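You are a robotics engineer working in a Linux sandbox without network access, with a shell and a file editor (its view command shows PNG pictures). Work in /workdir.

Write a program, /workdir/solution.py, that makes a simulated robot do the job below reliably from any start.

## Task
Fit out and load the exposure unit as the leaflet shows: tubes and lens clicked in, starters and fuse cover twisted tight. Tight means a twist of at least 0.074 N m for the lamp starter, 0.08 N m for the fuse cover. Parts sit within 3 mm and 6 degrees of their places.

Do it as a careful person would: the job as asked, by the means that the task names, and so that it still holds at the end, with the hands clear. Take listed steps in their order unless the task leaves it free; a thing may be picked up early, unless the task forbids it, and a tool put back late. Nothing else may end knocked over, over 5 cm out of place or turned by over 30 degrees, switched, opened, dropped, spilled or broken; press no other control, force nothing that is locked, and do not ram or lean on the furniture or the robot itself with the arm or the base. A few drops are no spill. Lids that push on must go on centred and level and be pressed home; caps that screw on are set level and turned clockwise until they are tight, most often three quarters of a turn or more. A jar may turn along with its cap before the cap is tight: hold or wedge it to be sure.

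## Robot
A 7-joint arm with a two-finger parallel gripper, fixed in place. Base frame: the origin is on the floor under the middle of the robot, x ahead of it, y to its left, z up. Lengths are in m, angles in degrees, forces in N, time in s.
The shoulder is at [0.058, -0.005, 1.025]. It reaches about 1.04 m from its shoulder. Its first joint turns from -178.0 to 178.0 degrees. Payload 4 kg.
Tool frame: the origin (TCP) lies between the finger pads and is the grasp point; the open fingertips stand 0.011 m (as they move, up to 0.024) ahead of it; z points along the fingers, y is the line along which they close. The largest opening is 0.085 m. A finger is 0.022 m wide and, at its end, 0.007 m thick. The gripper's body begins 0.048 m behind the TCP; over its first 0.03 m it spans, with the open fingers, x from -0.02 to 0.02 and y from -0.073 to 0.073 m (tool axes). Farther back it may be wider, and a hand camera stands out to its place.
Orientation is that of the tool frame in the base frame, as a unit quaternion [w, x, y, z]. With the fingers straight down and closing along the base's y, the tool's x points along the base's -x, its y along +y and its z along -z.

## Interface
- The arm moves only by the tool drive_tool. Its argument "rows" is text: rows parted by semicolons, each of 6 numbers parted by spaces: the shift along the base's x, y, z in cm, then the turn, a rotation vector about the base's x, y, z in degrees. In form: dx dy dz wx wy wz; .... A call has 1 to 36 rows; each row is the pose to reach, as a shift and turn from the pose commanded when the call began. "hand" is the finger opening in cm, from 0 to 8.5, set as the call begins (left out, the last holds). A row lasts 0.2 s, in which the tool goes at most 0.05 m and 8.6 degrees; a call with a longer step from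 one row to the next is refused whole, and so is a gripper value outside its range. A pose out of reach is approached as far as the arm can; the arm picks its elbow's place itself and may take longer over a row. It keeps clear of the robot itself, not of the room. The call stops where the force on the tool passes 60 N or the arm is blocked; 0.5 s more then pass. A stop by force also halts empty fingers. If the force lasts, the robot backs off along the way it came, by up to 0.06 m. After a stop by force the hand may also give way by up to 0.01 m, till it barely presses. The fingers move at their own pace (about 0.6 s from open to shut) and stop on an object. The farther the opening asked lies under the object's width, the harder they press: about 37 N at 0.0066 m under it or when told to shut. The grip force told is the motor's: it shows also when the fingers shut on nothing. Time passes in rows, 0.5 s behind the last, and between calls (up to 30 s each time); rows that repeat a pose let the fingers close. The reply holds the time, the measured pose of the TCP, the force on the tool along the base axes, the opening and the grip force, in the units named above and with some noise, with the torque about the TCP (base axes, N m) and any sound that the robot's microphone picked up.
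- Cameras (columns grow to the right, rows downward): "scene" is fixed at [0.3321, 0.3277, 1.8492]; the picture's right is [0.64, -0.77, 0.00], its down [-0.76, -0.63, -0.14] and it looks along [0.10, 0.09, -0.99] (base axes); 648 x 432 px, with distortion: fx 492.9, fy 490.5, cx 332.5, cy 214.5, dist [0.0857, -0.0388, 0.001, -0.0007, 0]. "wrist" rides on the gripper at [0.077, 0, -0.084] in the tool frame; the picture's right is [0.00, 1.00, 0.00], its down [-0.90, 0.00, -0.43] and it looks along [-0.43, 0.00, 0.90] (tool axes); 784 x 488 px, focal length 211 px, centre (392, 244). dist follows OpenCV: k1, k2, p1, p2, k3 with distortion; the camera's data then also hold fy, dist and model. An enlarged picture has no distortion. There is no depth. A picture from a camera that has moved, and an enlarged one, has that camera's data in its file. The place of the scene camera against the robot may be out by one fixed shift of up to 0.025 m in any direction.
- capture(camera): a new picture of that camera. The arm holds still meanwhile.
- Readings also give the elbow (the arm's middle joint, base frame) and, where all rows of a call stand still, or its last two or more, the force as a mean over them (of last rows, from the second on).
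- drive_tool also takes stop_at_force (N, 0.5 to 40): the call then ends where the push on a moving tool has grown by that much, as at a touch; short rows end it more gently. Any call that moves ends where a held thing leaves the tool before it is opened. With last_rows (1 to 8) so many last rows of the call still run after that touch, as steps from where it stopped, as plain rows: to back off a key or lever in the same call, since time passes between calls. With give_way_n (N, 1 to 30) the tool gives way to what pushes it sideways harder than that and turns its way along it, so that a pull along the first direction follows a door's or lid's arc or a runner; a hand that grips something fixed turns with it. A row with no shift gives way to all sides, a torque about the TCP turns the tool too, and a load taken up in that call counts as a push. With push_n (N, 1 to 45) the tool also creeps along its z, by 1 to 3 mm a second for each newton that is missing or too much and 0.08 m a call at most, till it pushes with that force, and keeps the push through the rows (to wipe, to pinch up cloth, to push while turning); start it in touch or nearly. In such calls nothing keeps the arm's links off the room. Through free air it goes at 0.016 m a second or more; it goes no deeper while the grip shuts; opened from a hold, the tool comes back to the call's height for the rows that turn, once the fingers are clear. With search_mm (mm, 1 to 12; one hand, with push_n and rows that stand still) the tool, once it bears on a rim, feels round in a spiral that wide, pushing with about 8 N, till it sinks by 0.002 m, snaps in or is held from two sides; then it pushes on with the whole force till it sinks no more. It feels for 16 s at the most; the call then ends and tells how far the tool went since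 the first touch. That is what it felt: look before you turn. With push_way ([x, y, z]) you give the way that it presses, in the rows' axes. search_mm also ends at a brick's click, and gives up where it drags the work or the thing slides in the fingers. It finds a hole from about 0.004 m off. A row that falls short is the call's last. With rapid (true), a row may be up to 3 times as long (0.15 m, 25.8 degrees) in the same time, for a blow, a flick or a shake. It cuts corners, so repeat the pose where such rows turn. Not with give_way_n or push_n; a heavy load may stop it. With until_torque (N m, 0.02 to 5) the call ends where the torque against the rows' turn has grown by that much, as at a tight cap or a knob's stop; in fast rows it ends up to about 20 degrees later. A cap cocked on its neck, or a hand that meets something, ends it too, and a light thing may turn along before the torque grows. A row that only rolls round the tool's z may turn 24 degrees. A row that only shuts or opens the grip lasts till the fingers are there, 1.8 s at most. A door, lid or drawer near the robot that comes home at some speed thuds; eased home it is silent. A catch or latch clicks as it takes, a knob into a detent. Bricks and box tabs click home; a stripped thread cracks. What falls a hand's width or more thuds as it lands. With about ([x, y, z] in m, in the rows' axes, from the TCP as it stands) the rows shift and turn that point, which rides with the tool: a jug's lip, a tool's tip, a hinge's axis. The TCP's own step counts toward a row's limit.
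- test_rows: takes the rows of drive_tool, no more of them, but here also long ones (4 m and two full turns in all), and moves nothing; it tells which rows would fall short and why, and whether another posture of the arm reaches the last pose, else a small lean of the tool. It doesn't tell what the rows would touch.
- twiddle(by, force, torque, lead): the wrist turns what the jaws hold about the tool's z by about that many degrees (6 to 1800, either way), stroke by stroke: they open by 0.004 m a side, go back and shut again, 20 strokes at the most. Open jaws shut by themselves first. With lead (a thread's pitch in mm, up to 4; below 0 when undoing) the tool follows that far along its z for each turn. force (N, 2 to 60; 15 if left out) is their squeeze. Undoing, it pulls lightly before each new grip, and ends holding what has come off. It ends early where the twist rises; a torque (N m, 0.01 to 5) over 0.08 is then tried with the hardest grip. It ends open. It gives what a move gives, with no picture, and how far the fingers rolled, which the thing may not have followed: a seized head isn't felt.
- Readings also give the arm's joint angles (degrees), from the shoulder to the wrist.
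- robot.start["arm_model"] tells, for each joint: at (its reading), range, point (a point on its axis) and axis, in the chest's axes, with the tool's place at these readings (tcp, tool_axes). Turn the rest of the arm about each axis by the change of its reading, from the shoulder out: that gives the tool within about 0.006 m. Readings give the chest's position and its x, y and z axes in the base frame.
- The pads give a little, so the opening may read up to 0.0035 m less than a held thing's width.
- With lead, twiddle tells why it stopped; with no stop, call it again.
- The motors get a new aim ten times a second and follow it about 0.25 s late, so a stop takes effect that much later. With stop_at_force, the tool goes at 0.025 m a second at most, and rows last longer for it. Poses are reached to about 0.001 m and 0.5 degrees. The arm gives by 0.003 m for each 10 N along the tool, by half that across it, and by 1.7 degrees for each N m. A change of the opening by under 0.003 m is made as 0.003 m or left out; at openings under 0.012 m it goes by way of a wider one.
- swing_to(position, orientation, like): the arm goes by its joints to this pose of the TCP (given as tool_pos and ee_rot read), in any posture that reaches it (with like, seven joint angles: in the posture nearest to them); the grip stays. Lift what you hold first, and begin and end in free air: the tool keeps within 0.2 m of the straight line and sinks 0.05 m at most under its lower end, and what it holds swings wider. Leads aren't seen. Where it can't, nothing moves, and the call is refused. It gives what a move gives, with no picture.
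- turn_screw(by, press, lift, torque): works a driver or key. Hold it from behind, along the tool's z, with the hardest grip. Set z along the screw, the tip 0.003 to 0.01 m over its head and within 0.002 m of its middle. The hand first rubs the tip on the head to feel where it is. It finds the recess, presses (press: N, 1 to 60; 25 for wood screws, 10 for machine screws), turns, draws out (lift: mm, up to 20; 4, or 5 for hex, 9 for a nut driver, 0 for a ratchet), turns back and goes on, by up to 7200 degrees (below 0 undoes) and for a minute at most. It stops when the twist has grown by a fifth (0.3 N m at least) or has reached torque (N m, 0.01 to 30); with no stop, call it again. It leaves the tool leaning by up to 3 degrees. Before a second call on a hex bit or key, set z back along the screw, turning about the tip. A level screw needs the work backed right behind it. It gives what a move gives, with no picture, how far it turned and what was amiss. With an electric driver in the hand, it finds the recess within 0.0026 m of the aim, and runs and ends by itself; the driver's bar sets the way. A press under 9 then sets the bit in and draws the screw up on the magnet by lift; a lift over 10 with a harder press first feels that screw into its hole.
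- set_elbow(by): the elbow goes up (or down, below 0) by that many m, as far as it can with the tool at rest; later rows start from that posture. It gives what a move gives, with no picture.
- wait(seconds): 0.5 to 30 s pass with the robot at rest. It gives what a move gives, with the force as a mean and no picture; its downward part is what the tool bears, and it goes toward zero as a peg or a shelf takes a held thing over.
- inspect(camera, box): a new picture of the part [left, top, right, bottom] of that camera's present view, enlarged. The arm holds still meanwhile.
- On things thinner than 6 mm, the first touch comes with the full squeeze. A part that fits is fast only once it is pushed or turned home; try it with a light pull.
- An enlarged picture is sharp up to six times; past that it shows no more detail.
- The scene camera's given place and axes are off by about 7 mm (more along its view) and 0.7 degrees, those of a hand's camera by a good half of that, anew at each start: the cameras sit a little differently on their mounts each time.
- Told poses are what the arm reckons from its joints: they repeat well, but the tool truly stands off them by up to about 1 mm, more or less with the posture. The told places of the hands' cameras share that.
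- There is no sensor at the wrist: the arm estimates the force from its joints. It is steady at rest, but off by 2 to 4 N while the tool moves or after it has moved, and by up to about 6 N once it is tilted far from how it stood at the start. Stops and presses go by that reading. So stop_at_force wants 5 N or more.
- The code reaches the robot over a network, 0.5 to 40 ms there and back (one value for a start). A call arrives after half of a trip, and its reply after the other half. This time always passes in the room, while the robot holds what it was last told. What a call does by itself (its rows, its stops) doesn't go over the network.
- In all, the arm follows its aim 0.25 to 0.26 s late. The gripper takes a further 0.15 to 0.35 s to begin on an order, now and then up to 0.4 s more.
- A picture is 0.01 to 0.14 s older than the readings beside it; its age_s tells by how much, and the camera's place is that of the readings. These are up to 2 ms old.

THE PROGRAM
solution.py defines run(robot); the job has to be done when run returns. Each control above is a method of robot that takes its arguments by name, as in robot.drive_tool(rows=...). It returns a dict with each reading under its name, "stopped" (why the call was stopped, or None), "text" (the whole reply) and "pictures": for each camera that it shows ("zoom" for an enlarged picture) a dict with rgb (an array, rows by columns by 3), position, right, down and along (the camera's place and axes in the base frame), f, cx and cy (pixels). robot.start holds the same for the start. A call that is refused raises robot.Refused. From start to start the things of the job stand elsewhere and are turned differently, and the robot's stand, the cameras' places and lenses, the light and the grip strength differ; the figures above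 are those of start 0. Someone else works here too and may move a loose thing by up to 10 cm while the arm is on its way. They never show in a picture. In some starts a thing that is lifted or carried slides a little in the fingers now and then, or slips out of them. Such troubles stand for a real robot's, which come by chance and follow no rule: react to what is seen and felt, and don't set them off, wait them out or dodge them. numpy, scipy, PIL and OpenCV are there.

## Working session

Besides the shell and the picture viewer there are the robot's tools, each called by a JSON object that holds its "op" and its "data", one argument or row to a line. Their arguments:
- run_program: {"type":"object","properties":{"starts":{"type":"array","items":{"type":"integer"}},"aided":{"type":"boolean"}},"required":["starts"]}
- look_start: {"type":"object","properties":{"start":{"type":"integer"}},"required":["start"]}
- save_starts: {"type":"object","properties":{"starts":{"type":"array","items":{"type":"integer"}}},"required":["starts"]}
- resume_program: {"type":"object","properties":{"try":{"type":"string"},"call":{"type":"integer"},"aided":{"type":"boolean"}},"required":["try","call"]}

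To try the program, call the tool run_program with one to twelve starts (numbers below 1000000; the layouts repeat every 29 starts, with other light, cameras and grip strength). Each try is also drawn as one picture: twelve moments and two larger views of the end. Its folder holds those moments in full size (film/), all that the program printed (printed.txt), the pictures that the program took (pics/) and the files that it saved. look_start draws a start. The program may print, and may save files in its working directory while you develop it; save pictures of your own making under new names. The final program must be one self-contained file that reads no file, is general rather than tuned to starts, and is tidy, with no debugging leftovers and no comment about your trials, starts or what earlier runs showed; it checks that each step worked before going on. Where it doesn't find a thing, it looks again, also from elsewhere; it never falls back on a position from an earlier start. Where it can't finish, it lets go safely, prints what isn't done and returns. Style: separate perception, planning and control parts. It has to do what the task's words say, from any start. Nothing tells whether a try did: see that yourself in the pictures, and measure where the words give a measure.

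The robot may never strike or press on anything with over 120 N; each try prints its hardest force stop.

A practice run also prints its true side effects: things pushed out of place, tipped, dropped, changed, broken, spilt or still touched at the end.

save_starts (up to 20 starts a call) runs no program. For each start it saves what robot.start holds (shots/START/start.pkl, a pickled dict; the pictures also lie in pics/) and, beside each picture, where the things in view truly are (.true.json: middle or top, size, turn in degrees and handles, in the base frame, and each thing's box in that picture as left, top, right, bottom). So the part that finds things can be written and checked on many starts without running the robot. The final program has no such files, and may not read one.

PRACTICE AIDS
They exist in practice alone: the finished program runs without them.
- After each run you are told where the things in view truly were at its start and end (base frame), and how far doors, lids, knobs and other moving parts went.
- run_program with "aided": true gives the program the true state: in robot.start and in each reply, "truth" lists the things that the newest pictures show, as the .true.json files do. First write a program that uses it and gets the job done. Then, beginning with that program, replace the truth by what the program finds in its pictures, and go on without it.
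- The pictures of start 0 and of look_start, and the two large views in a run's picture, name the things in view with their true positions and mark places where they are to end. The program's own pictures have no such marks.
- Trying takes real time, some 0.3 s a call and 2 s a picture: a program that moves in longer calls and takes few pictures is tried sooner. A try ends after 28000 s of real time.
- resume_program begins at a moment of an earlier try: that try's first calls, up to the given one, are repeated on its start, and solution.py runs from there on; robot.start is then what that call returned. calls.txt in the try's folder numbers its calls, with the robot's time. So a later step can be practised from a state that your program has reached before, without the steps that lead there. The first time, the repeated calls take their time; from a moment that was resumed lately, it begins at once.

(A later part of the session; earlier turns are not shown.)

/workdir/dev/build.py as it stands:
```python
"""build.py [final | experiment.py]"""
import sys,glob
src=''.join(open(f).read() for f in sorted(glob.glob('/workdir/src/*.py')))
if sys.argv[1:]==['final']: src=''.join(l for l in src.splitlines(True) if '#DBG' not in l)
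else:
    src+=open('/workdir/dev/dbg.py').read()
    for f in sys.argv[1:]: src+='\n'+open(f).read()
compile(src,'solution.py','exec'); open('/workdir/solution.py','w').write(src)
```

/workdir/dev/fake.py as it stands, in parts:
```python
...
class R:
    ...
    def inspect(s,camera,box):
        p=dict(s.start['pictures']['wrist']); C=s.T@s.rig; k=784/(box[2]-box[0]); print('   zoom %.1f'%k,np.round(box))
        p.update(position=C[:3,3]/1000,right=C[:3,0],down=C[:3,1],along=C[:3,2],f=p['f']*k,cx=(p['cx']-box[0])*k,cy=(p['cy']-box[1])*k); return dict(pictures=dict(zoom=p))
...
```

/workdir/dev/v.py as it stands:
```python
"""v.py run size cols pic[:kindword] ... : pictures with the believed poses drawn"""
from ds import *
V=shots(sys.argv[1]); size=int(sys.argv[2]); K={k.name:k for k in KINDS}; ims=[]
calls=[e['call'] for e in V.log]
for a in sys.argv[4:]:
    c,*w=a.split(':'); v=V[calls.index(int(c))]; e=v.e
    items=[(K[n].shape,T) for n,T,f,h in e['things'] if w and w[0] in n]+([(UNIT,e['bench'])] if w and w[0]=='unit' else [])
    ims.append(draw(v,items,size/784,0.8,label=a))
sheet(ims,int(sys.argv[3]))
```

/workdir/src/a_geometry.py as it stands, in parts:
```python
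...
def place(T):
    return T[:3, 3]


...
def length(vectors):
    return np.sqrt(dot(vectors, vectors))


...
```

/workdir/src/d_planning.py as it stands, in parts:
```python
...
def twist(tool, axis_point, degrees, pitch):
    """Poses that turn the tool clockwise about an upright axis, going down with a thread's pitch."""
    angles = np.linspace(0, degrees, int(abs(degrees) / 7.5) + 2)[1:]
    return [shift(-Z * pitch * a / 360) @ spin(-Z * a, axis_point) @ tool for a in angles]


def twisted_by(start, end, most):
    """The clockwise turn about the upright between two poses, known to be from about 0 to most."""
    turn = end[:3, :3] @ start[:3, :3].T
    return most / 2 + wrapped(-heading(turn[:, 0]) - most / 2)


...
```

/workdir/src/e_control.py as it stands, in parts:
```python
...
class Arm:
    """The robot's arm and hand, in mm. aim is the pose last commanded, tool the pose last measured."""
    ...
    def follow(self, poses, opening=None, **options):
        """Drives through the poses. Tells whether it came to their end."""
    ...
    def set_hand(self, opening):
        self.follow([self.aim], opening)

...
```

```bash
cd /workdir; dev/L '015_start12' 50 82; echo; dev/L '015_start10' 500 535
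```

```text
#50 pic 23
* stand-off [-0.1 -0.54 -0.02 -0.02 0.02 -0.07] 0.87
#51 t93 [135.7 -186.7 68.9] F [0.6 0.6 -0.3] T [0.02, 0.03, 0.25] w39.6 g0 [-67 42 16 91 -14 49 -46]
#52 t96 [135.9 -185.7 31.8] F [-0.1 1.5 -0.3] T [-0.3, -0.04, 0.11] w39.6 g0 [-68 46 15 92 -16 45 -46]
#53 t98 [136.4 -186.4 31.9] F [-1. 0.4 -0.7] T [-0.22, -0.02, 0.18] w16.1 g32 [-68 46 15 92 -16 45 -45]
#54 t102 [0.2 55.5 102.3] F [1.1 0.1 0.9] T [-0.12, 0.18, 0.0] w15.6 g32 [-51 52 15 65 -20 51 -66]
#55 pic 24
* in hand [-0.32 0.29 -0.31 0. 0.49 0.1] 0.81 <tube [-0.3 60.2 83.8] ax [1. -0.01 0.] s1.00 err [-0.2 -0.1 -0.4] true tilt 9 yaw -0>
* unit [-0.26 -0.05 0.03] 0.71
* seat [-0.24 -0.03 0.]
#56 t104 [0.7 54.6 76.7] F [2.1 -0.4 -2.] T [0.05, 0.19, 0.04] w15.6 g32 [-52 53 14 66 -21 48 -64]
#57 pic 25
* in hand [0.46 -0.1 -0.06 0. -0.4 -0.03] 0.89 <tube [0.6 59.5 58.3] ax [1. 0. -0.01] s1.00 err [0.1 -0.3 -0.9] true tilt 9 yaw -0>
* seat [0.94 0.55 0.]
#58 t105 [-1.1 55.4 67.] F [-0.2 -0.2 -1.8] T [-0.01, -0.2, 0.24] w15.6 g31 [-51 54 14 66 -21 47 -64]
#59 t107 [-0.5 55.6 45.1] F [-0.4 -1.5 0.9] T [-0.15, -0.16, 0.03] w15.6 g32 [-51 56 14 67 -21 44 -64] heard: snap
* felt 0.17 [-0.58 -0.66 0.16 0.22 -0.11 0.1]
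#60 t108 [0.3 55.5 45.] F [-1.8 1.3 6.3] T [-0.33, 0.1, 0.04] w15.6 g32 [-51 56 14 68 -21 44 -64]
#61 t109 [0.4 55.4 45.] F [-2.7 2.4 8.9] T [-0.34, 0.07, 0.05] w15.6 g32 [-51 56 14 68 -21 44 -64]
#62 t110 [0.4 55.4 44.9] F [-1.9 0.4 11.4] T [-0.25, 0.11, 0.07] w15.6 g32 [-51 56 14 68 -22 44 -64]
#63 t111 [0.4 55.4 44.9] F [-2.8 1.7 14.1] T [-0.23, 0.12, 0.06] w15.6 g32 [-51 56 14 68 -22 44 -63]
#64 t112 [0.3 55.2 44.8] F [-2.4 -0.3 16.4] T [-0.17, 0.13, 0.04] w15.6 g32 [-52 55 12 69 -20 42 -64]
#65 t113 [0.3 55.2 44.8] F [-2.1 0.7 18.8] T [-0.19, 0.14, 0.02] w15.6 g32 [-52 55 12 69 -20 42 -64]
#66 t114 [0.4 55.1 44.7] F [-2.1 0.4 20.7] T [-0.2, 0.11, 0.04] w15.6 g32 [-52 55 12 69 -20 42 -64]
#67 t115 [0.3 55.1 44.6] F [-2.6 0.9 24.2] T [-0.23, 0.08, 0.05] w15.6 g32 [-52 55 12 70 -20 41 -64]
#68 t116 [0.4 55. 44.6] F [-1.3 0.3 25.4] T [-0.24, 0.04, 0.02] w15.6 g32 [-52 55 11 70 -20 40 -64]
#69 t117 [0.4 55. 44.5] F [-2.7 2.3 29.6] T [-0.27, 0.04, 0.04] w15.6 g32 [-52 55 11 70 -20 40 -64]
#70 t118 [0.3 54.9 44.5] F [-2.7 2.1 31.9] T [-0.27, 0.0, 0.06] w15.6 g32 [-52 54 11 71 -20 40 -63]
#71 t118 [0.1 54.6 44.8] F [-2. 0.2 34.2] T [-0.31, -0.04, 0.07] w15.6 g32 [-52 54 11 71 -21 39 -63]
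#72 t119 [0.1 54.6 44.8] F [-1.7 1.5 36.9] T [-0.33, -0.01, 0.08] w15.6 g32 [-52 54 11 72 -21 39 -63]
#73 t121 [0.1 55. 43.9] F [-0.7 1.6 1.9] T [-0.21, 0.16, 0.07] w15.6 g32 [-52 54 11 72 -21 38 -63] stopped in row 2: the arm was blocked; the commanded pose is now the measured one
#74 t122 [0.1 55. 43.9] F [-0.7 1.8 2.2] T [-0.21, 0.14, 0.04] w15.6 g32 [-52 54 11 72 -21 38 -63]
#75 t122 [-0.1 55.3 42.9] F [1.6 -1.2 -0.2] T [0.12, 0.14, 0.05] w24.4 g0 [-52 54 11 72 -21 38 -63]
#76 t124 [0.1 41.5 85.5] F [1.3 -0.6 -0.7] T [-0.02, 0.18, 0.09] w24.4 g0 [-52 49 12 74 -20 41 -63]
#77 pic 26
* confirm <tube [0.5 60.4 26.6] ax [1. 0. -0.] s0.96 err [0.7 -0.2 -0.6] true tilt 9 yaw -0> 0.24
#78 t128 [-46.1 -67.2 149.2] F [1.9 -0.4 -1.5] T [-0.07, 0.02, -0.02] w85.2 g0 [-77 32 -22 102 -8 26 11]
#79 pic 27
#80 t131 [51.5 -7.3 177.2] F [-0.6 0.7 0.] T [-0.21, -0.14, 0.15] w85.2 g0 [-73 60 -16 34 -2 93 8]
#81 pic 28
#82 t133 [-71.1 25. 168.4] F [0.8 0.1 -0.8] T [-0.02, 0.05, 0.11] w85.2 g0 [-42 54 0 46 17 81 -16]

#500 t850 [135.8 -51.5 103.7] F [-2. 2.4 0.8] T [-0.26, -0.26, 0.11] w27.1 g37 [39 43 35 87 -28 58 -126] stopped in row 4: the torque grew by the amount asked; the commanded pose is now the measured one
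* turned 333.74 295 40
#501 t851 [135.9 -51.5 103.6] F [-1.9 1.9 1.] T [-0.25, -0.31, 0.13] w35.5 g0 [39 43 35 87 -28 58 -126]
#502 t859 [135.1 -50.3 103.6] F [-0.7 0.4 0.5] T [-0.06, -0.1, 0.05] w35.5 g0 [0 45 -34 84 28 59 96]
#503 t860 [135.5 -50.5 103.5] F [-2.7 1.3 -0.6] T [-0.25, -0.44, 0.13] w35.5 g0 [-4 47 -41 84 34 61 122]
#504 t861 [135.3 -50.7 103.3] F [-3.9 -0.6 -0.2] T [-0.1, -0.48, 0.01] w27.6 g37 [-4 47 -41 84 34 61 121]
#505 t862 [135.3 -50.7 103.2] F [-2. 0.5 0.] T [-0.04, -0.33, 0.0] w27.6 g37 [-2 46 -39 84 32 60 113] stopped in row 3: the torque grew by the amount asked; the commanded pose is now the measured one
* turned 343.39 295 295
#506 t865 [135.3 -50.3 103.1] F [-2.2 0.1 -0.3] T [0.0, -0.34, 0.01] w27.6 g37 [1 45 -32 84 26 59 91] stopped in row 5: the torque grew by the amount asked; the commanded pose is now the measured one
* turned 369.64 285 10
#507 t866 [135.3 -50.3 103.2] F [-2. 0.2 -0.3] T [0.01, -0.31, 0.01] w35.5 g0 [1 45 -32 84 26 59 91]
#508 t867 [135.1 -51.1 102.4] F [-0.5 0.9 1.6] T [-0.06, -0.21, 0.12] w35.5 g0 [-4 47 -41 85 34 60 120]
#509 t868 [135.1 -50.9 103.5] F [-1.7 1. 0.7] T [-0.02, -0.34, 0.2] w27.1 g37 [-4 47 -41 85 34 61 120]
#510 t876 [136.3 -51.3 102.] F [-1.9 1.9 0.6] T [-0.18, -0.1, 0.05] w27.1 g36 [35 42 28 87 -22 57 -101]
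#511 t878 [135.9 -51.4 101.8] F [-1.2 2.4 -0.7] T [-0.02, -0.22, 0.05] w27.1 g37 [39 43 35 87 -28 58 -126]
* turned 664.88 295 35
#512 t879 [136.5 -51.7 101.8] F [-1.6 1.2 -0.2] T [-0.04, -0.3, 0.05] w35.3 g0 [39 43 35 87 -28 58 -126]
#513 t887 [135.3 -50.3 101.1] F [-2.4 1. 1.4] T [-0.14, -0.4, -0.02] w35.3 g0 [0 45 -34 84 28 59 95]
#514 t888 [135.8 -51.2 101.8] F [-1.1 0.3 -0.3] T [0.0, -0.17, 0.04] w35.3 g0 [-4 47 -41 85 34 61 120]
#515 t889 [135.6 -50.7 101.5] F [-1.1 1.3 -0.8] T [0.14, -0.28, 0.02] w27.1 g37 [-4 47 -41 85 34 60 120]
#516 t892 [135.5 -50.4 101.3] F [-1.9 0.9 -0.2] T [-0.14, -0.35, 0.04] w27.1 g37 [2 44 -30 84 25 58 83] stopped in row 7: the torque grew by the amount asked; the commanded pose is now the measured one
* turned 709.16 295 295
#517 t893 [135.4 -50.3 101.3] F [-1.8 1. -0.3] T [-0.15, -0.33, 0.13] w35.5 g0 [2 44 -30 84 25 58 83]
#518 t895 [135.5 -50.1 146.8] F [-1.5 2.9 -0.6] T [-0.36, -0.28, 0.16] w35.5 g0 [1 41 -31 81 23 64 84]
#519 pic 152
* confirm <cover [136.6 -50.5 78.] ax [0. -0. 1.] s0.85 err [0.6 0.4 -0.3] true tilt 0 yaw -121> 0.32
* SEAT glass top 11
#520 t900 [-226.2 -159.3 198.6] F [-2.2 0.8 0.6] T [-0.16, -0.34, -0.14] w85.2 g0 [18 9 -39 125 -16 29 18]
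#521 t900 [-225.9 -159.2 198.5] F [-2.2 0.9 0.6] T [-0.15, -0.33, -0.16] w85.2 g0 [18 9 -39 125 -16 29 18] out of reach, approached as far as the arm can: row 1
#522 pic 153
#523 t903 [-168. 5.8 242.8] F [-1.8 0.1 0.5] T [0.08, -0.41, 0.09] w85.2 g0 [34 50 -26 48 1 100 7]
#524 pic 154
#525 t906 [-346.8 -46.7 235.6] F [-2.6 3.2 0.8] T [-0.37, -0.37, 0.21] w85.2 g0 [67 45 -19 53 15 96 -20]
#526 pic 155
* examined <top [-254.6 11.8 16.2] ax 0.0/0.3 s0.88 err [-0. 0.8 -0.2] true tilt 0 yaw 0> <top [-254.4 11.7 16.2] ax 0.0/0.1 s0.89 err [0.2 0.6 -0.2] true tilt 0 yaw 0> <top [-254.4 11.7 16.2] ax 0.0/0.1 s0.89 err [0.2 0.6 -0.2] t
* move glass top cost 1.4 tilt 0->0 goal [-0. 0. 56.] seat grip [-90. 0. 24.] q7 -24->0
#527 t909 [-343.6 11.3 85.] F [-2. 1.1 0.7] T [-0.1, -0.34, 0.15] w37.9 g0 [62 50 -15 70 13 62 -33]
#528 pic 156
* stand-off [-0.26 -0.43 0.18 -0.08 -0.12 -0.02] 0.91
#529 t910 [-344.8 11. 76.8] F [-1.8 0.8 0.2] T [-0.14, -0.13, 0.04] w37.9 g0 [62 51 -15 70 13 61 -33]
#530 t913 [-344.1 10.6 40.1] F [1. 1.4 1.6] T [-0.32, 0.2, 0.12] w37.9 g0 [62 54 -14 72 14 56 -34]
#531 t914 [-344.4 10.7 40.2] F [0.2 2. 1.5] T [-0.22, 0.15, 0.19] w13.9 g37 [62 54 -14 72 14 56 -34]
#532 t918 [-89.7 -0. 126.4] F [-2.2 0. -3.2] T [0.32, -0.19, 0.03] w13.9 g37 [34 40 -18 84 13 59 -10]
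#533 pic 157
* in hand [0. -0.38 3.47 2.01 0.65 0.06] 0.78 <top [-0.1 -0.7 99.2] ax 1.9/-0.4 s1.00 err [-0.1 -0.1 -0.2] true tilt 2 yaw 0>
* unit [-0.45 0.21 -0.15] 0.93
* seat [-0.47 0.2 0.]
#534 t920 [-90.3 -0. 101.6] F [-1.8 1.3 -3.9] T [0.02, -0.17, 0.11] w13.9 g37 [36 42 -16 84 15 57 -12]
#535 pic 158
* in hand [-0.19 0.11 -0.36 0.59 0.03 0.1] 0.88 <top [0.2 -0.7 77.5] ax 0.8/-0.2 s1.00 err [-0.3 -0.2 0.2] true tilt 1 yaw -1>
* seat [-0.62 -0.28 0.]
```

```bash
cd /workdir; cat > dev/x2.py <<'E'
def experiment(robot):
    arm=Arm(robot); c=place(arm.tool); t0=arm.tool; out=[]
    def tr():
        r=robot.inspect(camera='wrist',box=[300,200,484,400])
        l=[t for t in r['truth'] if length(np.array(t['centre'])*1000-c)<45 and t['name'] in('lamp starter','fuse cover')]
        return (l[0]['yaw'],l[0]['centre'][2]) if l else None
    print(tr())
    for k in range(1,21):
        arm.follow(twist(arm.aim,c,5 if k<13 else 15,0))
        print('%.1f T%.3f F%.1f'%(twisted_by(t0,arm.tool,250),arm.torque[2],arm.force[2]),arm.heard,arm.stopped or '',tr() if k%2 else '',end=' | ')
    arm.set_hand(36); print('open',arm.torque,tr())
E
python dev/build.py dev/x2.py
```

```text
(no output)
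```

{"op": "resume_program", "data": {
  "try": "015_start10",
  "call": 515,
  "aided": true
}}

```text
start 10: the program ran to its end; ended at 910 s after 33 calls; force stops 0; side effects: none; picture: runs/017_start10/film.png
truly, at the start (base frame, m): ring weight middle [0.195, 0.386, 0.76], turned -45.0 degrees; ring weight middle [0.12, 0.413, 0.76], turned -40.0 degrees; cartridge fuse middle [0.305, 0.326, 0.771], turned -45.0 degrees; glass top middle [0.328, 0.491, 0.768], turned -45.0 degrees; coated screen middle [0.757, 0.086, 0.765], turned -45.0 degrees; pressure pad middle [0.742, -0.153, 0.789], turned -119.0 degrees; lamp tube middle [0.376, 0.227, 0.764], turned -45.0 degrees; lamp tube middle [0.496, 0.107, 0.764], turned -45.0 degrees; lamp tube middle [0.343, 0.194, 0.764], turned -45.0 degrees; lamp tube middle [0.463, 0.074, 0.764], turned -45.0 degrees; lamp starter middle [0.619, 0.063, 0.763], turned -34.0 degrees; lamp starter middle [0.632, -0.033, 0.763], turned 60.0 degrees; lamp starter middle [0.533, 0.001, 0.763], turned 43.0 degrees; lamp starter middle [0.566, -0.043, 0.763], turned 83.0 degrees; fuse cover middle [0.164, 0.46, 0.767], turned 155.0 degrees; pilot lens middle [0.24, 0.342, 0.762], turned -45.0 degrees
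truly, at the end (base frame, m): ring weight middle [0.195, 0.386, 0.76], turned -45.0 degrees; ring weight middle [0.12, 0.413, 0.76], turned -40.0 degrees; glass top middle [0.328, 0.491, 0.768], turned -45.0 degrees; coated screen middle [0.757, 0.086, 0.765], turned -45.0 degrees; pressure pad middle [0.743, -0.153, 0.789], turned -119.0 degrees; lamp tube middle [0.484, 0.288, 0.778], turned 135.0 degrees; lamp tube middle [0.513, 0.316, 0.778], turned -45.0 degrees; lamp tube middle [0.456, 0.26, 0.778], turned 135.0 degrees; lamp tube middle [0.541, 0.344, 0.778], turned -45.0 degrees; lamp starter middle [0.644, 0.191, 0.817], turned -47.0 degrees; lamp starter middle [0.679, 0.226, 0.817], turned 127.0 degrees; lamp starter middle [0.644, 0.262, 0.817], turned 55.0 degrees; lamp starter middle [0.609, 0.227, 0.817], turned -44.0 degrees; fuse cover middle [0.559, 0.17, 0.83], turned -179.0 degrees; pilot lens middle [0.576, 0.118, 0.81], turned 52.0 degrees; lamp case middle [0.534, 0.266, 0.788], turned -45.0 degrees
(-122.0, 0.83)
4.6 T0.040 F0.9   (-127.0, 0.83) | 9.8 T0.060 F1.0    | 14.7 T-0.020 F1.3   (-137.0, 0.83) | 19.6 T0.080 F0.2    | 25.2 T0.050 F1.5   (-147.0, 0.83) | 29.9 T0.080 F1.4    | 34.6 T0.040 F1.3   (-157.0, 0.83) | 39.7 T0.110 F0.6    | 44.5 T0.130 F0.3   (-167.0, 0.83) | 49.6 T0.070 F0.4    | 54.6 T0.170 F0.4   (-176.0, 0.83) | 59.3 T0.480 F0.2    | 74.6 T0.320 F1.1   (-179.0, 0.83) | 89.5 T0.260 F0.6    | 104.3 T0.390 F0.3   (-179.0, 0.83) | 119.4 T0.290 F0.3    | 134.3 T0.370 F1.6   (-179.0, 0.83) | 149.1 T0.370 F0.4    | 164.4 T0.200 F0.8   (-179.0, 0.83) | 179.5 T0.220 F0.9    | open [-0.1  -0.4   0.12] (-179.0, 0.83)
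```

```bash
cd /workdir; N=1 dev/L '015_start10' | grep -E "in hand|felt|SETBACK" | cut -c1-190; cat dev/ds.py
```

```text
#62 * in hand [-0.15 0.08 -0.23 0.01 -0.12 0.11] 0.74 <tube [-0.5 60.6 83.7] ax [1. -0. -0.] s1.00 err [0. 0.7 -0.6] true tilt 10 yaw 0>
#64 * in hand [0.52 -0.12 -0.09 0.01 -0.62 0.01] 0.80 <tube [-0.4 60. 57.9] ax [1. 0. -0.01] s1.00 err [0.1 1.2 -0.4] true tilt 10 yaw 0>
#66 * felt -0.35 [0.04 -0.11 -0.35 0.42 0.17 0.17]
#88 * in hand [-0.66 -0.15 -0.23 0.01 0.16 0.36] 0.73 <tube [-1.3 -59.7 83.7] ax [-1. -0. -0.] s1.00 err [-1.2 0.2 -0.6] true tilt 18 yaw -180>
#90 * in hand [0.66 0.12 0.21 0.02 -0.57 -0.32] 0.83 <tube [0.3 -60.3 58.3] ax [-1. -0. 0.01] s1.00 err [0.1 -0.4 -1.] true tilt 18 yaw -180>
#92 * felt -1.00 [-0.69 0.1 -1.01 0.25 0.19 0.08]
#114 * in hand [0.19 0.03 -0.31 0.01 -0.64 0.03] 0.71 <tube [-0.5 20.1 83.4] ax [1. -0. -0.01] s1.00 err [-0.5 0.8 0.1] true tilt 5 yaw 0>
#116 * in hand [0.43 0.09 0.1 0.02 -0.03 0.08] 0.76 <tube [0.3 19.5 58.3] ax [1. -0. -0.] s1.00 err [0.6 0.4 0.] true tilt 5 yaw 0>
#118 * felt -0.26 [0.19 -0.31 -0.26 0.36 0.06 -0.24]
#141 * in hand [0.35 -0.03 -0.5 -0.01 0.42 0.04] 0.74 <tube [-1.3 -20.1 82.8] ax [-1. 0. 0.01] s1.00 err [0.3 0.4 -0.5] true tilt 20 yaw -180>
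#143 * in hand [-0.18 -0.06 -0.36 -0.01 -0.01 -0.09] 0.73 <tube [-0.8 -20. 58.5] ax [-1. -0. -0.] s1.00 err [0.6 0.9 0.2] true tilt 20 yaw -180>
#145 * felt -0.34 [0.21 -0.3 -0.33 -0.21 -0.23 0.01]
#166 * in hand [0.01 0.01 -0.65 -0. -0.14 0.08] 0.90 <starter [343.1 -123. 49.7] ax [0.3 -0.95 0.] s1.00 err [-0.1 -0.3 -0.5] true tilt 90 yaw -163>
#168 * in hand [0.41 0.05 0.09 0.01 -0.07 -0.01] 0.74 <starter [343.2 -122.6 24.5] ax [0.3 -0.95 0.] s1.00 err [-0. 0.1 0.3] true tilt 90 yaw -163>
#187 * in hand [0.66 0.39 -0.09 0.02 1.1 -0.11] 0.71 <starter [378.2 -171.1 55.4] ax [-0.01 0.02 1.] s1.00 err [-0.4 -0.4 0.2] true tilt 0 yaw -63>
#189 * in hand [0.26 -0.33 -0.38 0.06 -0.53 -0.07] 0.44 <starter [379. -170.7 30.5] ax [0. -0.01 1.] s1.00 err [0.3 0. 0.3] true tilt 1 yaw -63>
#189 * SETBACK the lamp starter sits askew in the fingers
#217 * in hand [0.85 -0.05 -0.46 -0.09 0.13 -0.02] 0.92 <starter [180.9 75.8 112.9] ax [-0. -0.01 1.] s1.00 err [0. 0.2 0.6] true tilt 1 yaw -104>
#219 * in hand [0.03 0.26 -0.99 0. -0.38 0.01] 0.99 <starter [180.3 75. 87.9] ax [0. 0.01 1.] s1.00 err [-0.3 1. 1.6] true tilt 0 yaw -104>
#222 * felt 2.94 [0.71 0.37 2.96 0.12 -0.12 -0.]
#239 * in hand [-0.86 0.09 0.23 -0.01 0.3 -0.53] 0.83 <starter [344.1 -123. 49.3] ax [0.31 -0.95 -0.01] s1.00 err [0.4 0.5 0.1] true tilt 90 yaw -162>
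#241 * in hand [-0.22 0.18 -0.08 -0.06 -0.13 0.1] 0.76 <starter [343.8 -123.2 24.6] ax [0.3 -0.95 0.] s1.00 err [0.9 -0.3 0.3] true tilt 90 yaw -165>
#258 * in hand [0.99 -0.1 0.27 0.39 0.92 -1.58] 0.84 <starter [236.9 -158.4 55.] ax [-0.03 -0.01 1.] s1.00 err [-0. 0. -0.2] true tilt 2 yaw -36>
#260 * in hand [0.1 0.33 -0.3 0.23 -0.11 -0.32] 0.64 <starter [236.4 -158.8 31.] ax [-0.01 -0.01 1.] s1.00 err [0.2 0.3 -0.3] true tilt 0 yaw -36>
#277 * in hand [0.09 0.33 -0.68 0.14 -0.01 -0.02] 0.96 <starter [132. 75. 113.9] ax [0.01 0. 1.] s1.00 err [0.2 0.3 0.6] true tilt 0 yaw 24>
#279 * in hand [0.27 -0.34 -0.76 -0.09 -0.16 0.01] 0.98 <starter [131.5 74.7 88.4] ax [0.01 0. 1.] s1.00 err [0.5 0.6 1.1] true tilt 0 yaw 24>
#282 * felt 3.07 [0.43 0.57 3.07 0.1 -0.27 -0.]
#284 * SETBACK the lamp starter does not go in
#311 * in hand [0.34 0.1 -0.43 0.27 -0. -0.04] 0.91 <starter [131. 74.9 112.4] ax [0. 0. 1.] s1.00 err [0. 0.7 0.1] true tilt 0 yaw -174>
#313 * in hand [0.75 -0.02 -0.71 -0.05 -0.49 -0.04] 0.98 <starter [130.8 75.2 88.3] ax [-0. 0.01 1.] s1.00 err [-0.3 0.6 1.] true tilt 0 yaw -174>
#316 * felt 2.48 [0.19 0.08 2.49 0.28 -0.3 0.]
#333 * in hand [-0.55 -0.12 -0.58 0.05 0.76 0.01] 0.98 <starter [354.6 -122.2 49.9] ax [0.29 -0.96 0.01] s1.00 err [0. 1.1 -0.3] true tilt 91 yaw -161>
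#335 * in hand [0.08 0.16 -0.17 -0.17 -0.05 0.06] 0.98 <starter [354.6 -123. 24.9] ax [0.29 -0.96 -0.] s1.00 err [-0. 0.2 0.6] true tilt 91 yaw -157>
#353 * in hand [1.15 -0.09 0.54 0.29 0.66 -1.12] 0.83 <starter [248.5 -146.7 54.7] ax [-0.02 -0.01 1.] s1.00 err [0.6 0.3 0.4] true tilt 1 yaw -39>
#355 * in hand [0.06 0.15 -0.35 0.03 -0.35 0.49] 0.60 <starter [248.4 -146.3 31.] ax [0.01 -0. 1.] s1.00 err [0.5 -0.8 -0.2] true tilt 0 yaw -39>
#373 * in hand [0.17 0.07 -0.08 0.18 0.68 -0.02] 0.89 <starter [180.6 25.7 112.4] ax [0.01 -0. 1.] s1.00 err [-0.2 0.4 0.1] true tilt 0 yaw 83>
#375 * in hand [0.42 -0.2 -1.34 0.13 -0.69 0.02] 0.98 <starter [180. 25.8 88.7] ax [-0.01 0. 1.] s1.00 err [-0.5 0.8 1.4] true tilt 0 yaw 83>
#378 * felt 2.83 [0.07 0.42 2.83 0.21 -0.08 0.]
#396 * in hand [-0.18 0.18 -1.15 0.02 0.18 0.15] 0.93 <starter [296.1 -111.2 56.] ax [0. -0. 1.] s1.00 err [1.2 -0.2 0.8] true tilt 0 yaw -58>
#398 * in hand [0.15 -0.36 0.25 0. -0.06 0.03] 0.92 <starter [295.5 -110.8 31.] ax [-0. -0.01 1.] s1.00 err [1.3 -0.5 0.7] true tilt 1 yaw -57>
#416 * in hand [-0.03 0.12 -0.23 0.08 0.32 -0.01] 0.92 <starter [131.7 25.2 113.1] ax [-0. -0. 1.] s1.00 err [-0.8 0.3 -0.2] true tilt 0 yaw 87>
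#418 * in hand [0.24 0.12 -0.7 -0.06 -0.45 0.09] 0.96 <starter [131.2 24.9 88.6] ax [-0.01 0. 1.] s1.00 err [-0.3 1.2 1.4] true tilt 0 yaw 87>
#421 * felt 2.23 [-0.09 0.13 2.25 0.27 0.11 0.16]
#438 * in hand [0.99 -0.08 0.55 0.43 -0.08 -0.] 0.82 <fuse [135.9 -49.7 130.4] ax [0.01 -0.01 1.] s1.00 err [-0.1 0.1 0.2] true tilt 1 yaw -43>
#440 * in hand [0.37 0.22 -1.27 0.15 0.27 0.] 0.88 <fuse [136.4 -50.4 106.7] ax [-0. -0. 1.] s1.00 err [0.3 0.6 1.4] true tilt 0 yaw -42>
#442 * felt -2.10 [-0.1 0.03 -2.1 0.07 -0.22 0.36]
#459 * in hand [0.16 0.2 0.45 -0.03 -3.1 0.01] 1.00 <lens [184.7 -75. 105.7] ax [-0.04 0.04 1.] s1.00 err [0.5 -0.2 -1.5] true tilt 1 yaw 97>
#461 * in hand [0.31 -0. -0.48 -0.1 2.71 0.2] 1.00 <lens [184.6 -75. 82.3] ax [0.03 -0.04 1.] s1.00 err [0.5 0. 0.] true tilt 2 yaw 97>
#464 * felt 0.92 [-0.36 -0.42 0.92 -0.05 0.04 0.]
#485 * in hand [-0.23 0.17 -0.24 -0.11 0.03 -0.07] 0.70 <cover [135.7 -49.5 140.2] ax [-0. -0. 1.] s1.00 err [-0.2 0.2 -0.1] true tilt 0 yaw -135>
#487 * in hand [-0.31 0.04 -0.34 -0.28 0.36 -1.16] 0.65 <cover [135.6 -49.5 115.] ax [0. -0.01 1.] s1.00 err [1. 0.1 -0.3] true tilt 0 yaw -135>
#490 * felt 4.82 [0.08 -0.21 4.82 0. -0.14 -0.08]
#533 * in hand [0. -0.38 3.47 2.01 0.65 0.06] 0.78 <top [-0.1 -0.7 99.2] ax 1.9/-0.4 s1.00 err [-0.1 -0.1 -0.2] true tilt 2 yaw 0>
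#535 * in hand [-0.19 0.11 -0.36 0.59 0.03 0.1] 0.88 <top [0.2 -0.7 77.5] ax 0.8/-0.2 s1.00 err [-0.3 -0.2 0.2] true tilt 1 yaw -1>
#537 * felt 0.94 [0.21 0.19 0.93 -0.13 -0.18 -0.4]
#553 * in hand [-0.21 -0.41 0.11 -0.04 0.32 -0.13] 0.87 <screen [-0.8 0.2 116.4] ax 0.2/0.1 s1.00 err [0.1 0.6 0.1] true tilt 0 yaw 0>
#555 * in hand [-0.27 0.24 0.44 0.03 -0.18 0.04] 0.82 <screen [0. -0.2 91.4] ax 0.1/-0.1 s1.00 err [0. 0.3 -0.9] true tilt 0 yaw 0>
#557 * felt -0.23 [0.26 -0.23 -0.24 0.1 0.06 -0.07]
#573 * in hand [2.12 -1.24 -3.86 0.62 2.53 0.02] 0.60 <pad [-2.1 0.8 157.8] ax 2.3/-0.2 s1.00 err [-2.1 1.3 4.5] true tilt 0 yaw 0>
#575 * in hand [2.27 0.14 8.45 0.14 1.39 -0.2] 0.51 <pad [-1.6 2.2 120.5] ax 1.3/-0.0 s1.00 err [-3.2 3.4 -4.8] true tilt 3 yaw 0>
#577 * in hand [3.76 -0.23 -8.06 0.33 1.71 0.18] 0.55 <pad [-2. 2. 161.5] ax 1.7/-0.1 s1.00 err [-5.7 6.7 3.2] true tilt 4 yaw 0>
#579 * in hand [3.48 -1. -5.74 0.53 1.83 -0.01] 0.53 <pad [-2.4 2.4 159.3] ax 1.7/-0.1 s1.00 err [-7.5 8.7 9.] true tilt 6 yaw 0>
#581 * in hand [2.63 -0.37 -1.25 0.62 1.72 0.05] 0.60 <pad [-2. 1.8 155.1] ax 1.8/-0.2 s1.00 err [-10. 11.2 9.8] true tilt 7 yaw 0>
#583 * in hand [3.91 -1.69 -10.59 1.07 2.28 0.41] 0.51 <pad [-4.1 2.5 138.9] ax 2.3/-0.5 s1.00 err [-14.3 13.8 19.6] true tilt 9 yaw 0>
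#585 * in hand [1.65 0.51 -5.02 -0.31 1.2 0.21] 0.44 <pad [2.2 0.9 158.1] ax 1.2/-0.2 s1.00 err [16. 15.1 23.8] true tilt 12 yaw -89>
#593 * SETBACK the arm does not get there
#620 * in hand [0.03 0.04 0.84 0. -0.58 -0.38] 0.70 <pad [-0.8 -0.5 152.] ax 0.7/0.0 s1.00 err [-0.3 0.6 -2.3] true tilt 0 yaw 0>
#622 * in hand [0.4 -1.15 -1.77 0.38 0.41 -0.11] 0.67 <pad [-0.8 0.7 129.8] ax 0.7/-0.2 s1.00 err [0.4 1.1 -0.5] true tilt 1 yaw -1>
#626 * felt 1.16 [-0.37 0.08 1.16 0.02 0.13 -0.16]
#643 * in hand [-0.19 -0.06 0.47 -0.07 -0.02 0.07] 0.92 <weight [-0.2 -0.2 174.1] ax [-0. 0. 1.] s1.00 err [-0.5 0.2 -0.2] true tilt 0 yaw -146>
#645 * in hand [0.14 0.34 -0.77 -0.08 0.1 -0.02] 0.94 <weight [-0.1 0.8 150.2] ax [-0. -0. 1.] s1.00 err [-0.2 -0.6 -0.1] true tilt 0 yaw -146>
#648 * felt 1.80 [-0.36 0.3 1.79 -0.02 -0.08 0.]
#670 * in hand [0.15 -0.09 -0.14 0.09 -0.11 0.1] 0.93 <weight [0.3 -0.3 174.6] ax [0. -0. 1.] s1.00 err [0.2 -0.2 -0.7] true tilt 0 yaw -60>
#672 * in hand [0.28 0.01 -0.51 0.06 0.25 -0.1] 0.91 <weight [-0. 1.5 150.2] ax [0. -0.01 1.] s1.00 err [-0.6 0.1 -0.1] true tilt 0 yaw -60>
#675 * felt 0.83 [0.28 0.43 0.84 -0.15 -0.02 0.]
"""offline dataset access"""
import json,glob,os,sys,time,pickle
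import numpy as np, cv2
_src=''.join(open(f).read() for f in sorted(glob.glob('/workdir/src/*.py')))
open('/tmp/sol_%d.py'%os.getuid(),'w').write(_src)
exec(compile(_src,'/tmp/sol_%d.py'%os.getuid(),'exec'))
np.set_printoptions(precision=2,suppress=True,linewidth=170)
RUNS={int(d.split('start')[1]):d for d in sorted(glob.glob('/workdir/runs/01[01]_start*'))}
def pic(f):
    j=json.load(open(f[:-4]+'.json')); j['rgb']=cv2.imread(f)[...,::-1]; return j
def truth_bench(tr):
    t=[t for t in tr if t['name']=='glass top'][0]; T=shift(np.array(t['centre'])*1000)@spin(Z*t['yaw'])@shift(254.3,-12.4,0); T[2,3]=752; return T
def load(s,mount=np.eye(4),tags=None):
    d=RUNS[s]; L=json.load(open(d+'/log.json')); fs=[f for f in sorted(glob.glob(d+'/pics/*.png')) if '/000_' not in f]; out=[]
    for e,f in zip(L['log'],fs):
        if tags and e['tag'] not in tags: continue
        T=shift(np.array(e['p'])*1000); T[:3,:3]=e['R']; v=View.of(pic(f),mount,[x.grown(1) for x in moved(finger_solids(e['w']*1000)+HAND_BODY[:2],T)]); v.tool=T; v.opening=e['w']*1000; v.tag=e['tag']; v.truth=e['truth']; v.P=e['P'] and np.array(e['P'])*1000; v.name=f.split('runs/')[1]; out.append(v)
    return L['start'],out
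def draw(view,items,k=1.0,gamma=0.7,crop=None,blockers=(),label=''):
    im=(255*(view.rgb/255.)**gamma).astype(np.uint8)[...,::-1]; o=np.zeros(2)
    if crop is not None:
        P,r=crop; c=view.project(P); h=float(r*view.scale(P)); k=k/(2*h); o=c-h; n=int(round(2*h*k))
        im=cv2.warpAffine(im,np.array([[k,0,-o[0]*k],[0,k,-o[1]*k]]),(n,n),flags=cv2.INTER_CUBIC)
    else: im=cv2.warpAffine(im,np.array([[k,0,0],[0,k,0.]]),(int(im.shape[1]*k),int(im.shape[0]*k)),flags=cv2.INTER_CUBIC)
    for n,(shape,pose) in enumerate(items):
        P,_=shape.outline(pose,view.eye); P=P[view.shows(P,blockers)]
        for q in (view.project(P)-o)*k: cv2.circle(im,(int(q[0]*16),int(q[1]*16)),10,[(0,255,255),(255,0,255),(255,255,0),(0,128,255)][n%4],-1,cv2.LINE_AA,4)
    cv2.putText(im,label,(3,14),0,0.5,(0,0,255),1,cv2.LINE_AA)
    return im
def sheet(ims,cols,out='/workdir/tmp/m.png'):
    h=max(i.shape[0] for i in ims); w=max(i.shape[1] for i in ims); S=np.zeros((h*-(-len(ims)//cols),w*cols,3),np.uint8)
    for n,i in enumerate(ims): S[n//cols*h:n//cols*h+i.shape[0],n%cols*w:n%cols*w+i.shape[1]]=i
    cv2.imwrite(out,S)
def cal(s): return pickle.load(open('/workdir/tmp/cal.pkl','rb'))[s]
def fitdims(make,dims,cases,spread=(3,3,3,3,3,3),reaches=(2,1,0.5,0.5),prior=3.):
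    """cases: [pose,views,blockers]; fits shared dims and each pose"""
    keys=list(dims); x=np.array([dims[k] for k in keys],float); x0=x.copy(); n=len(keys)
    class Fixed(Shape):
        def __init__(s,sh): s.__dict__=dict(sh.__dict__)
    for reach in reaches:
        sh=make(**dict(zip(keys,x))); D=[]
        for k in range(n):
            for h in (1e-3,-1e-3):
                e=make(**dict(zip(keys,x+np.eye(n)[k]*h))).edges
                if e.shape==sh.edges.shape: D.append((e[:,:3]-sh.edges[:,:3])/h); break
            else: raise Exception(keys[k])
        from scipy.spatial import cKDTree
        tree=cKDTree(sh.edges[:,:3]); probes=[];Js=[]
        for c,case in enumerate(cases):
            pose,views,bl=case
            for v in views:
                p=Probe(v,sh,pose,reach,bl)
                if not p.count: continue
                idx=tree.query(apply(inverse(pose),p.points))[1]; J=np.zeros((p.count,n+6*len(cases)))
                for k in range(n): J[:,k]=((D[k][idx]@pose[:3,:3].T)*p.slope).sum(1)
                J[:,n+6*c:n+6*c+6]=p.motion(place(pose)); probes.append(p); Js.append(J)
        sp=np.r_[np.full(n,prior),np.tile(spread,len(cases))]; st=solve(probes,Js,np.diag(1/sp),np.r_[x0-x,np.zeros(6*len(cases))]/sp); x=x+st[:n]
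        for c,case in enumerate(cases): case[0]=stepped(case[0],st[n+6*c:n+6*c+6])
    r={k:round(float(a),2) for k,a in zip(keys,x)}; sh=make(**r); print(r,'support',np.array([support(sh,c[0],c[1],c[2])[0] for c in cases]))
    return sh
def tpose(t):
    """truth -> pose with z along the part's axis"""
    T=shift(np.array(t['centre'])*1000)@spin(Z*t['yaw'])
    if t['name']=='lamp tube': return T@spin(Y*90)
    return T@spin(X*t['tilt'])
KN={'lamp tube':TUBE,'lamp starter':STARTER,'cartridge fuse':FUSE,'pilot lens':LENS,'fuse cover':COVER,'glass top':GLASS,'coated screen':SCREEN,'pressure pad':PAD,'ring weight':RING}
def gt(s): return pickle.load(open('/workdir/tmp/gt.pkl','rb'))[s]

def DEBUG(*a): pass
def NOTE(*a): pass
def shots(run,mount=None,tint=None):
    d=glob.glob('/workdir/runs/'+run)[0]; L=pickle.load(open(d+'/shots.pkl','rb')); fs=sorted(glob.glob(d+'/pics/*_zoom.png'),key=lambda f:(int(os.path.basename(f).split('_')[0]),f)); assert len(L)==len(fs),(len(L),len(fs))
    class Lazy:
        def __len__(s): return len(L)
        log=L; files=fs
        def __getitem__(s,k):
            if isinstance(k,slice): return [s[i] for i in range(len(L))[k]]
            e=L[k]; v=View.of(pic(fs[k]),e['mount'] if mount is None else mount,[x.grown(1) for x in moved(finger_solids(e['opening'])+HAND_BODY[:2],e['tool'])],e['tint'] if tint is None else tint); v.e=e; return v
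    return Lazy()
def run_truth(V):
    out=[]
    for e in V.log:
        for t in e['truth'] or []:
            if t['name'] in KN and all(length(np.array(t['centre'])-u['centre'])>0.006 for u in out): out.append(t)
    return out
```

```bash
cd /workdir/dev; export OMP_NUM_THREADS=1 OPENBLAS_NUM_THREADS=1; python v.py 015_start10 520 3 219:starter 375:starter 440:fuse 573:pad 575:pad 189:starter
```

```text
(no output)
```

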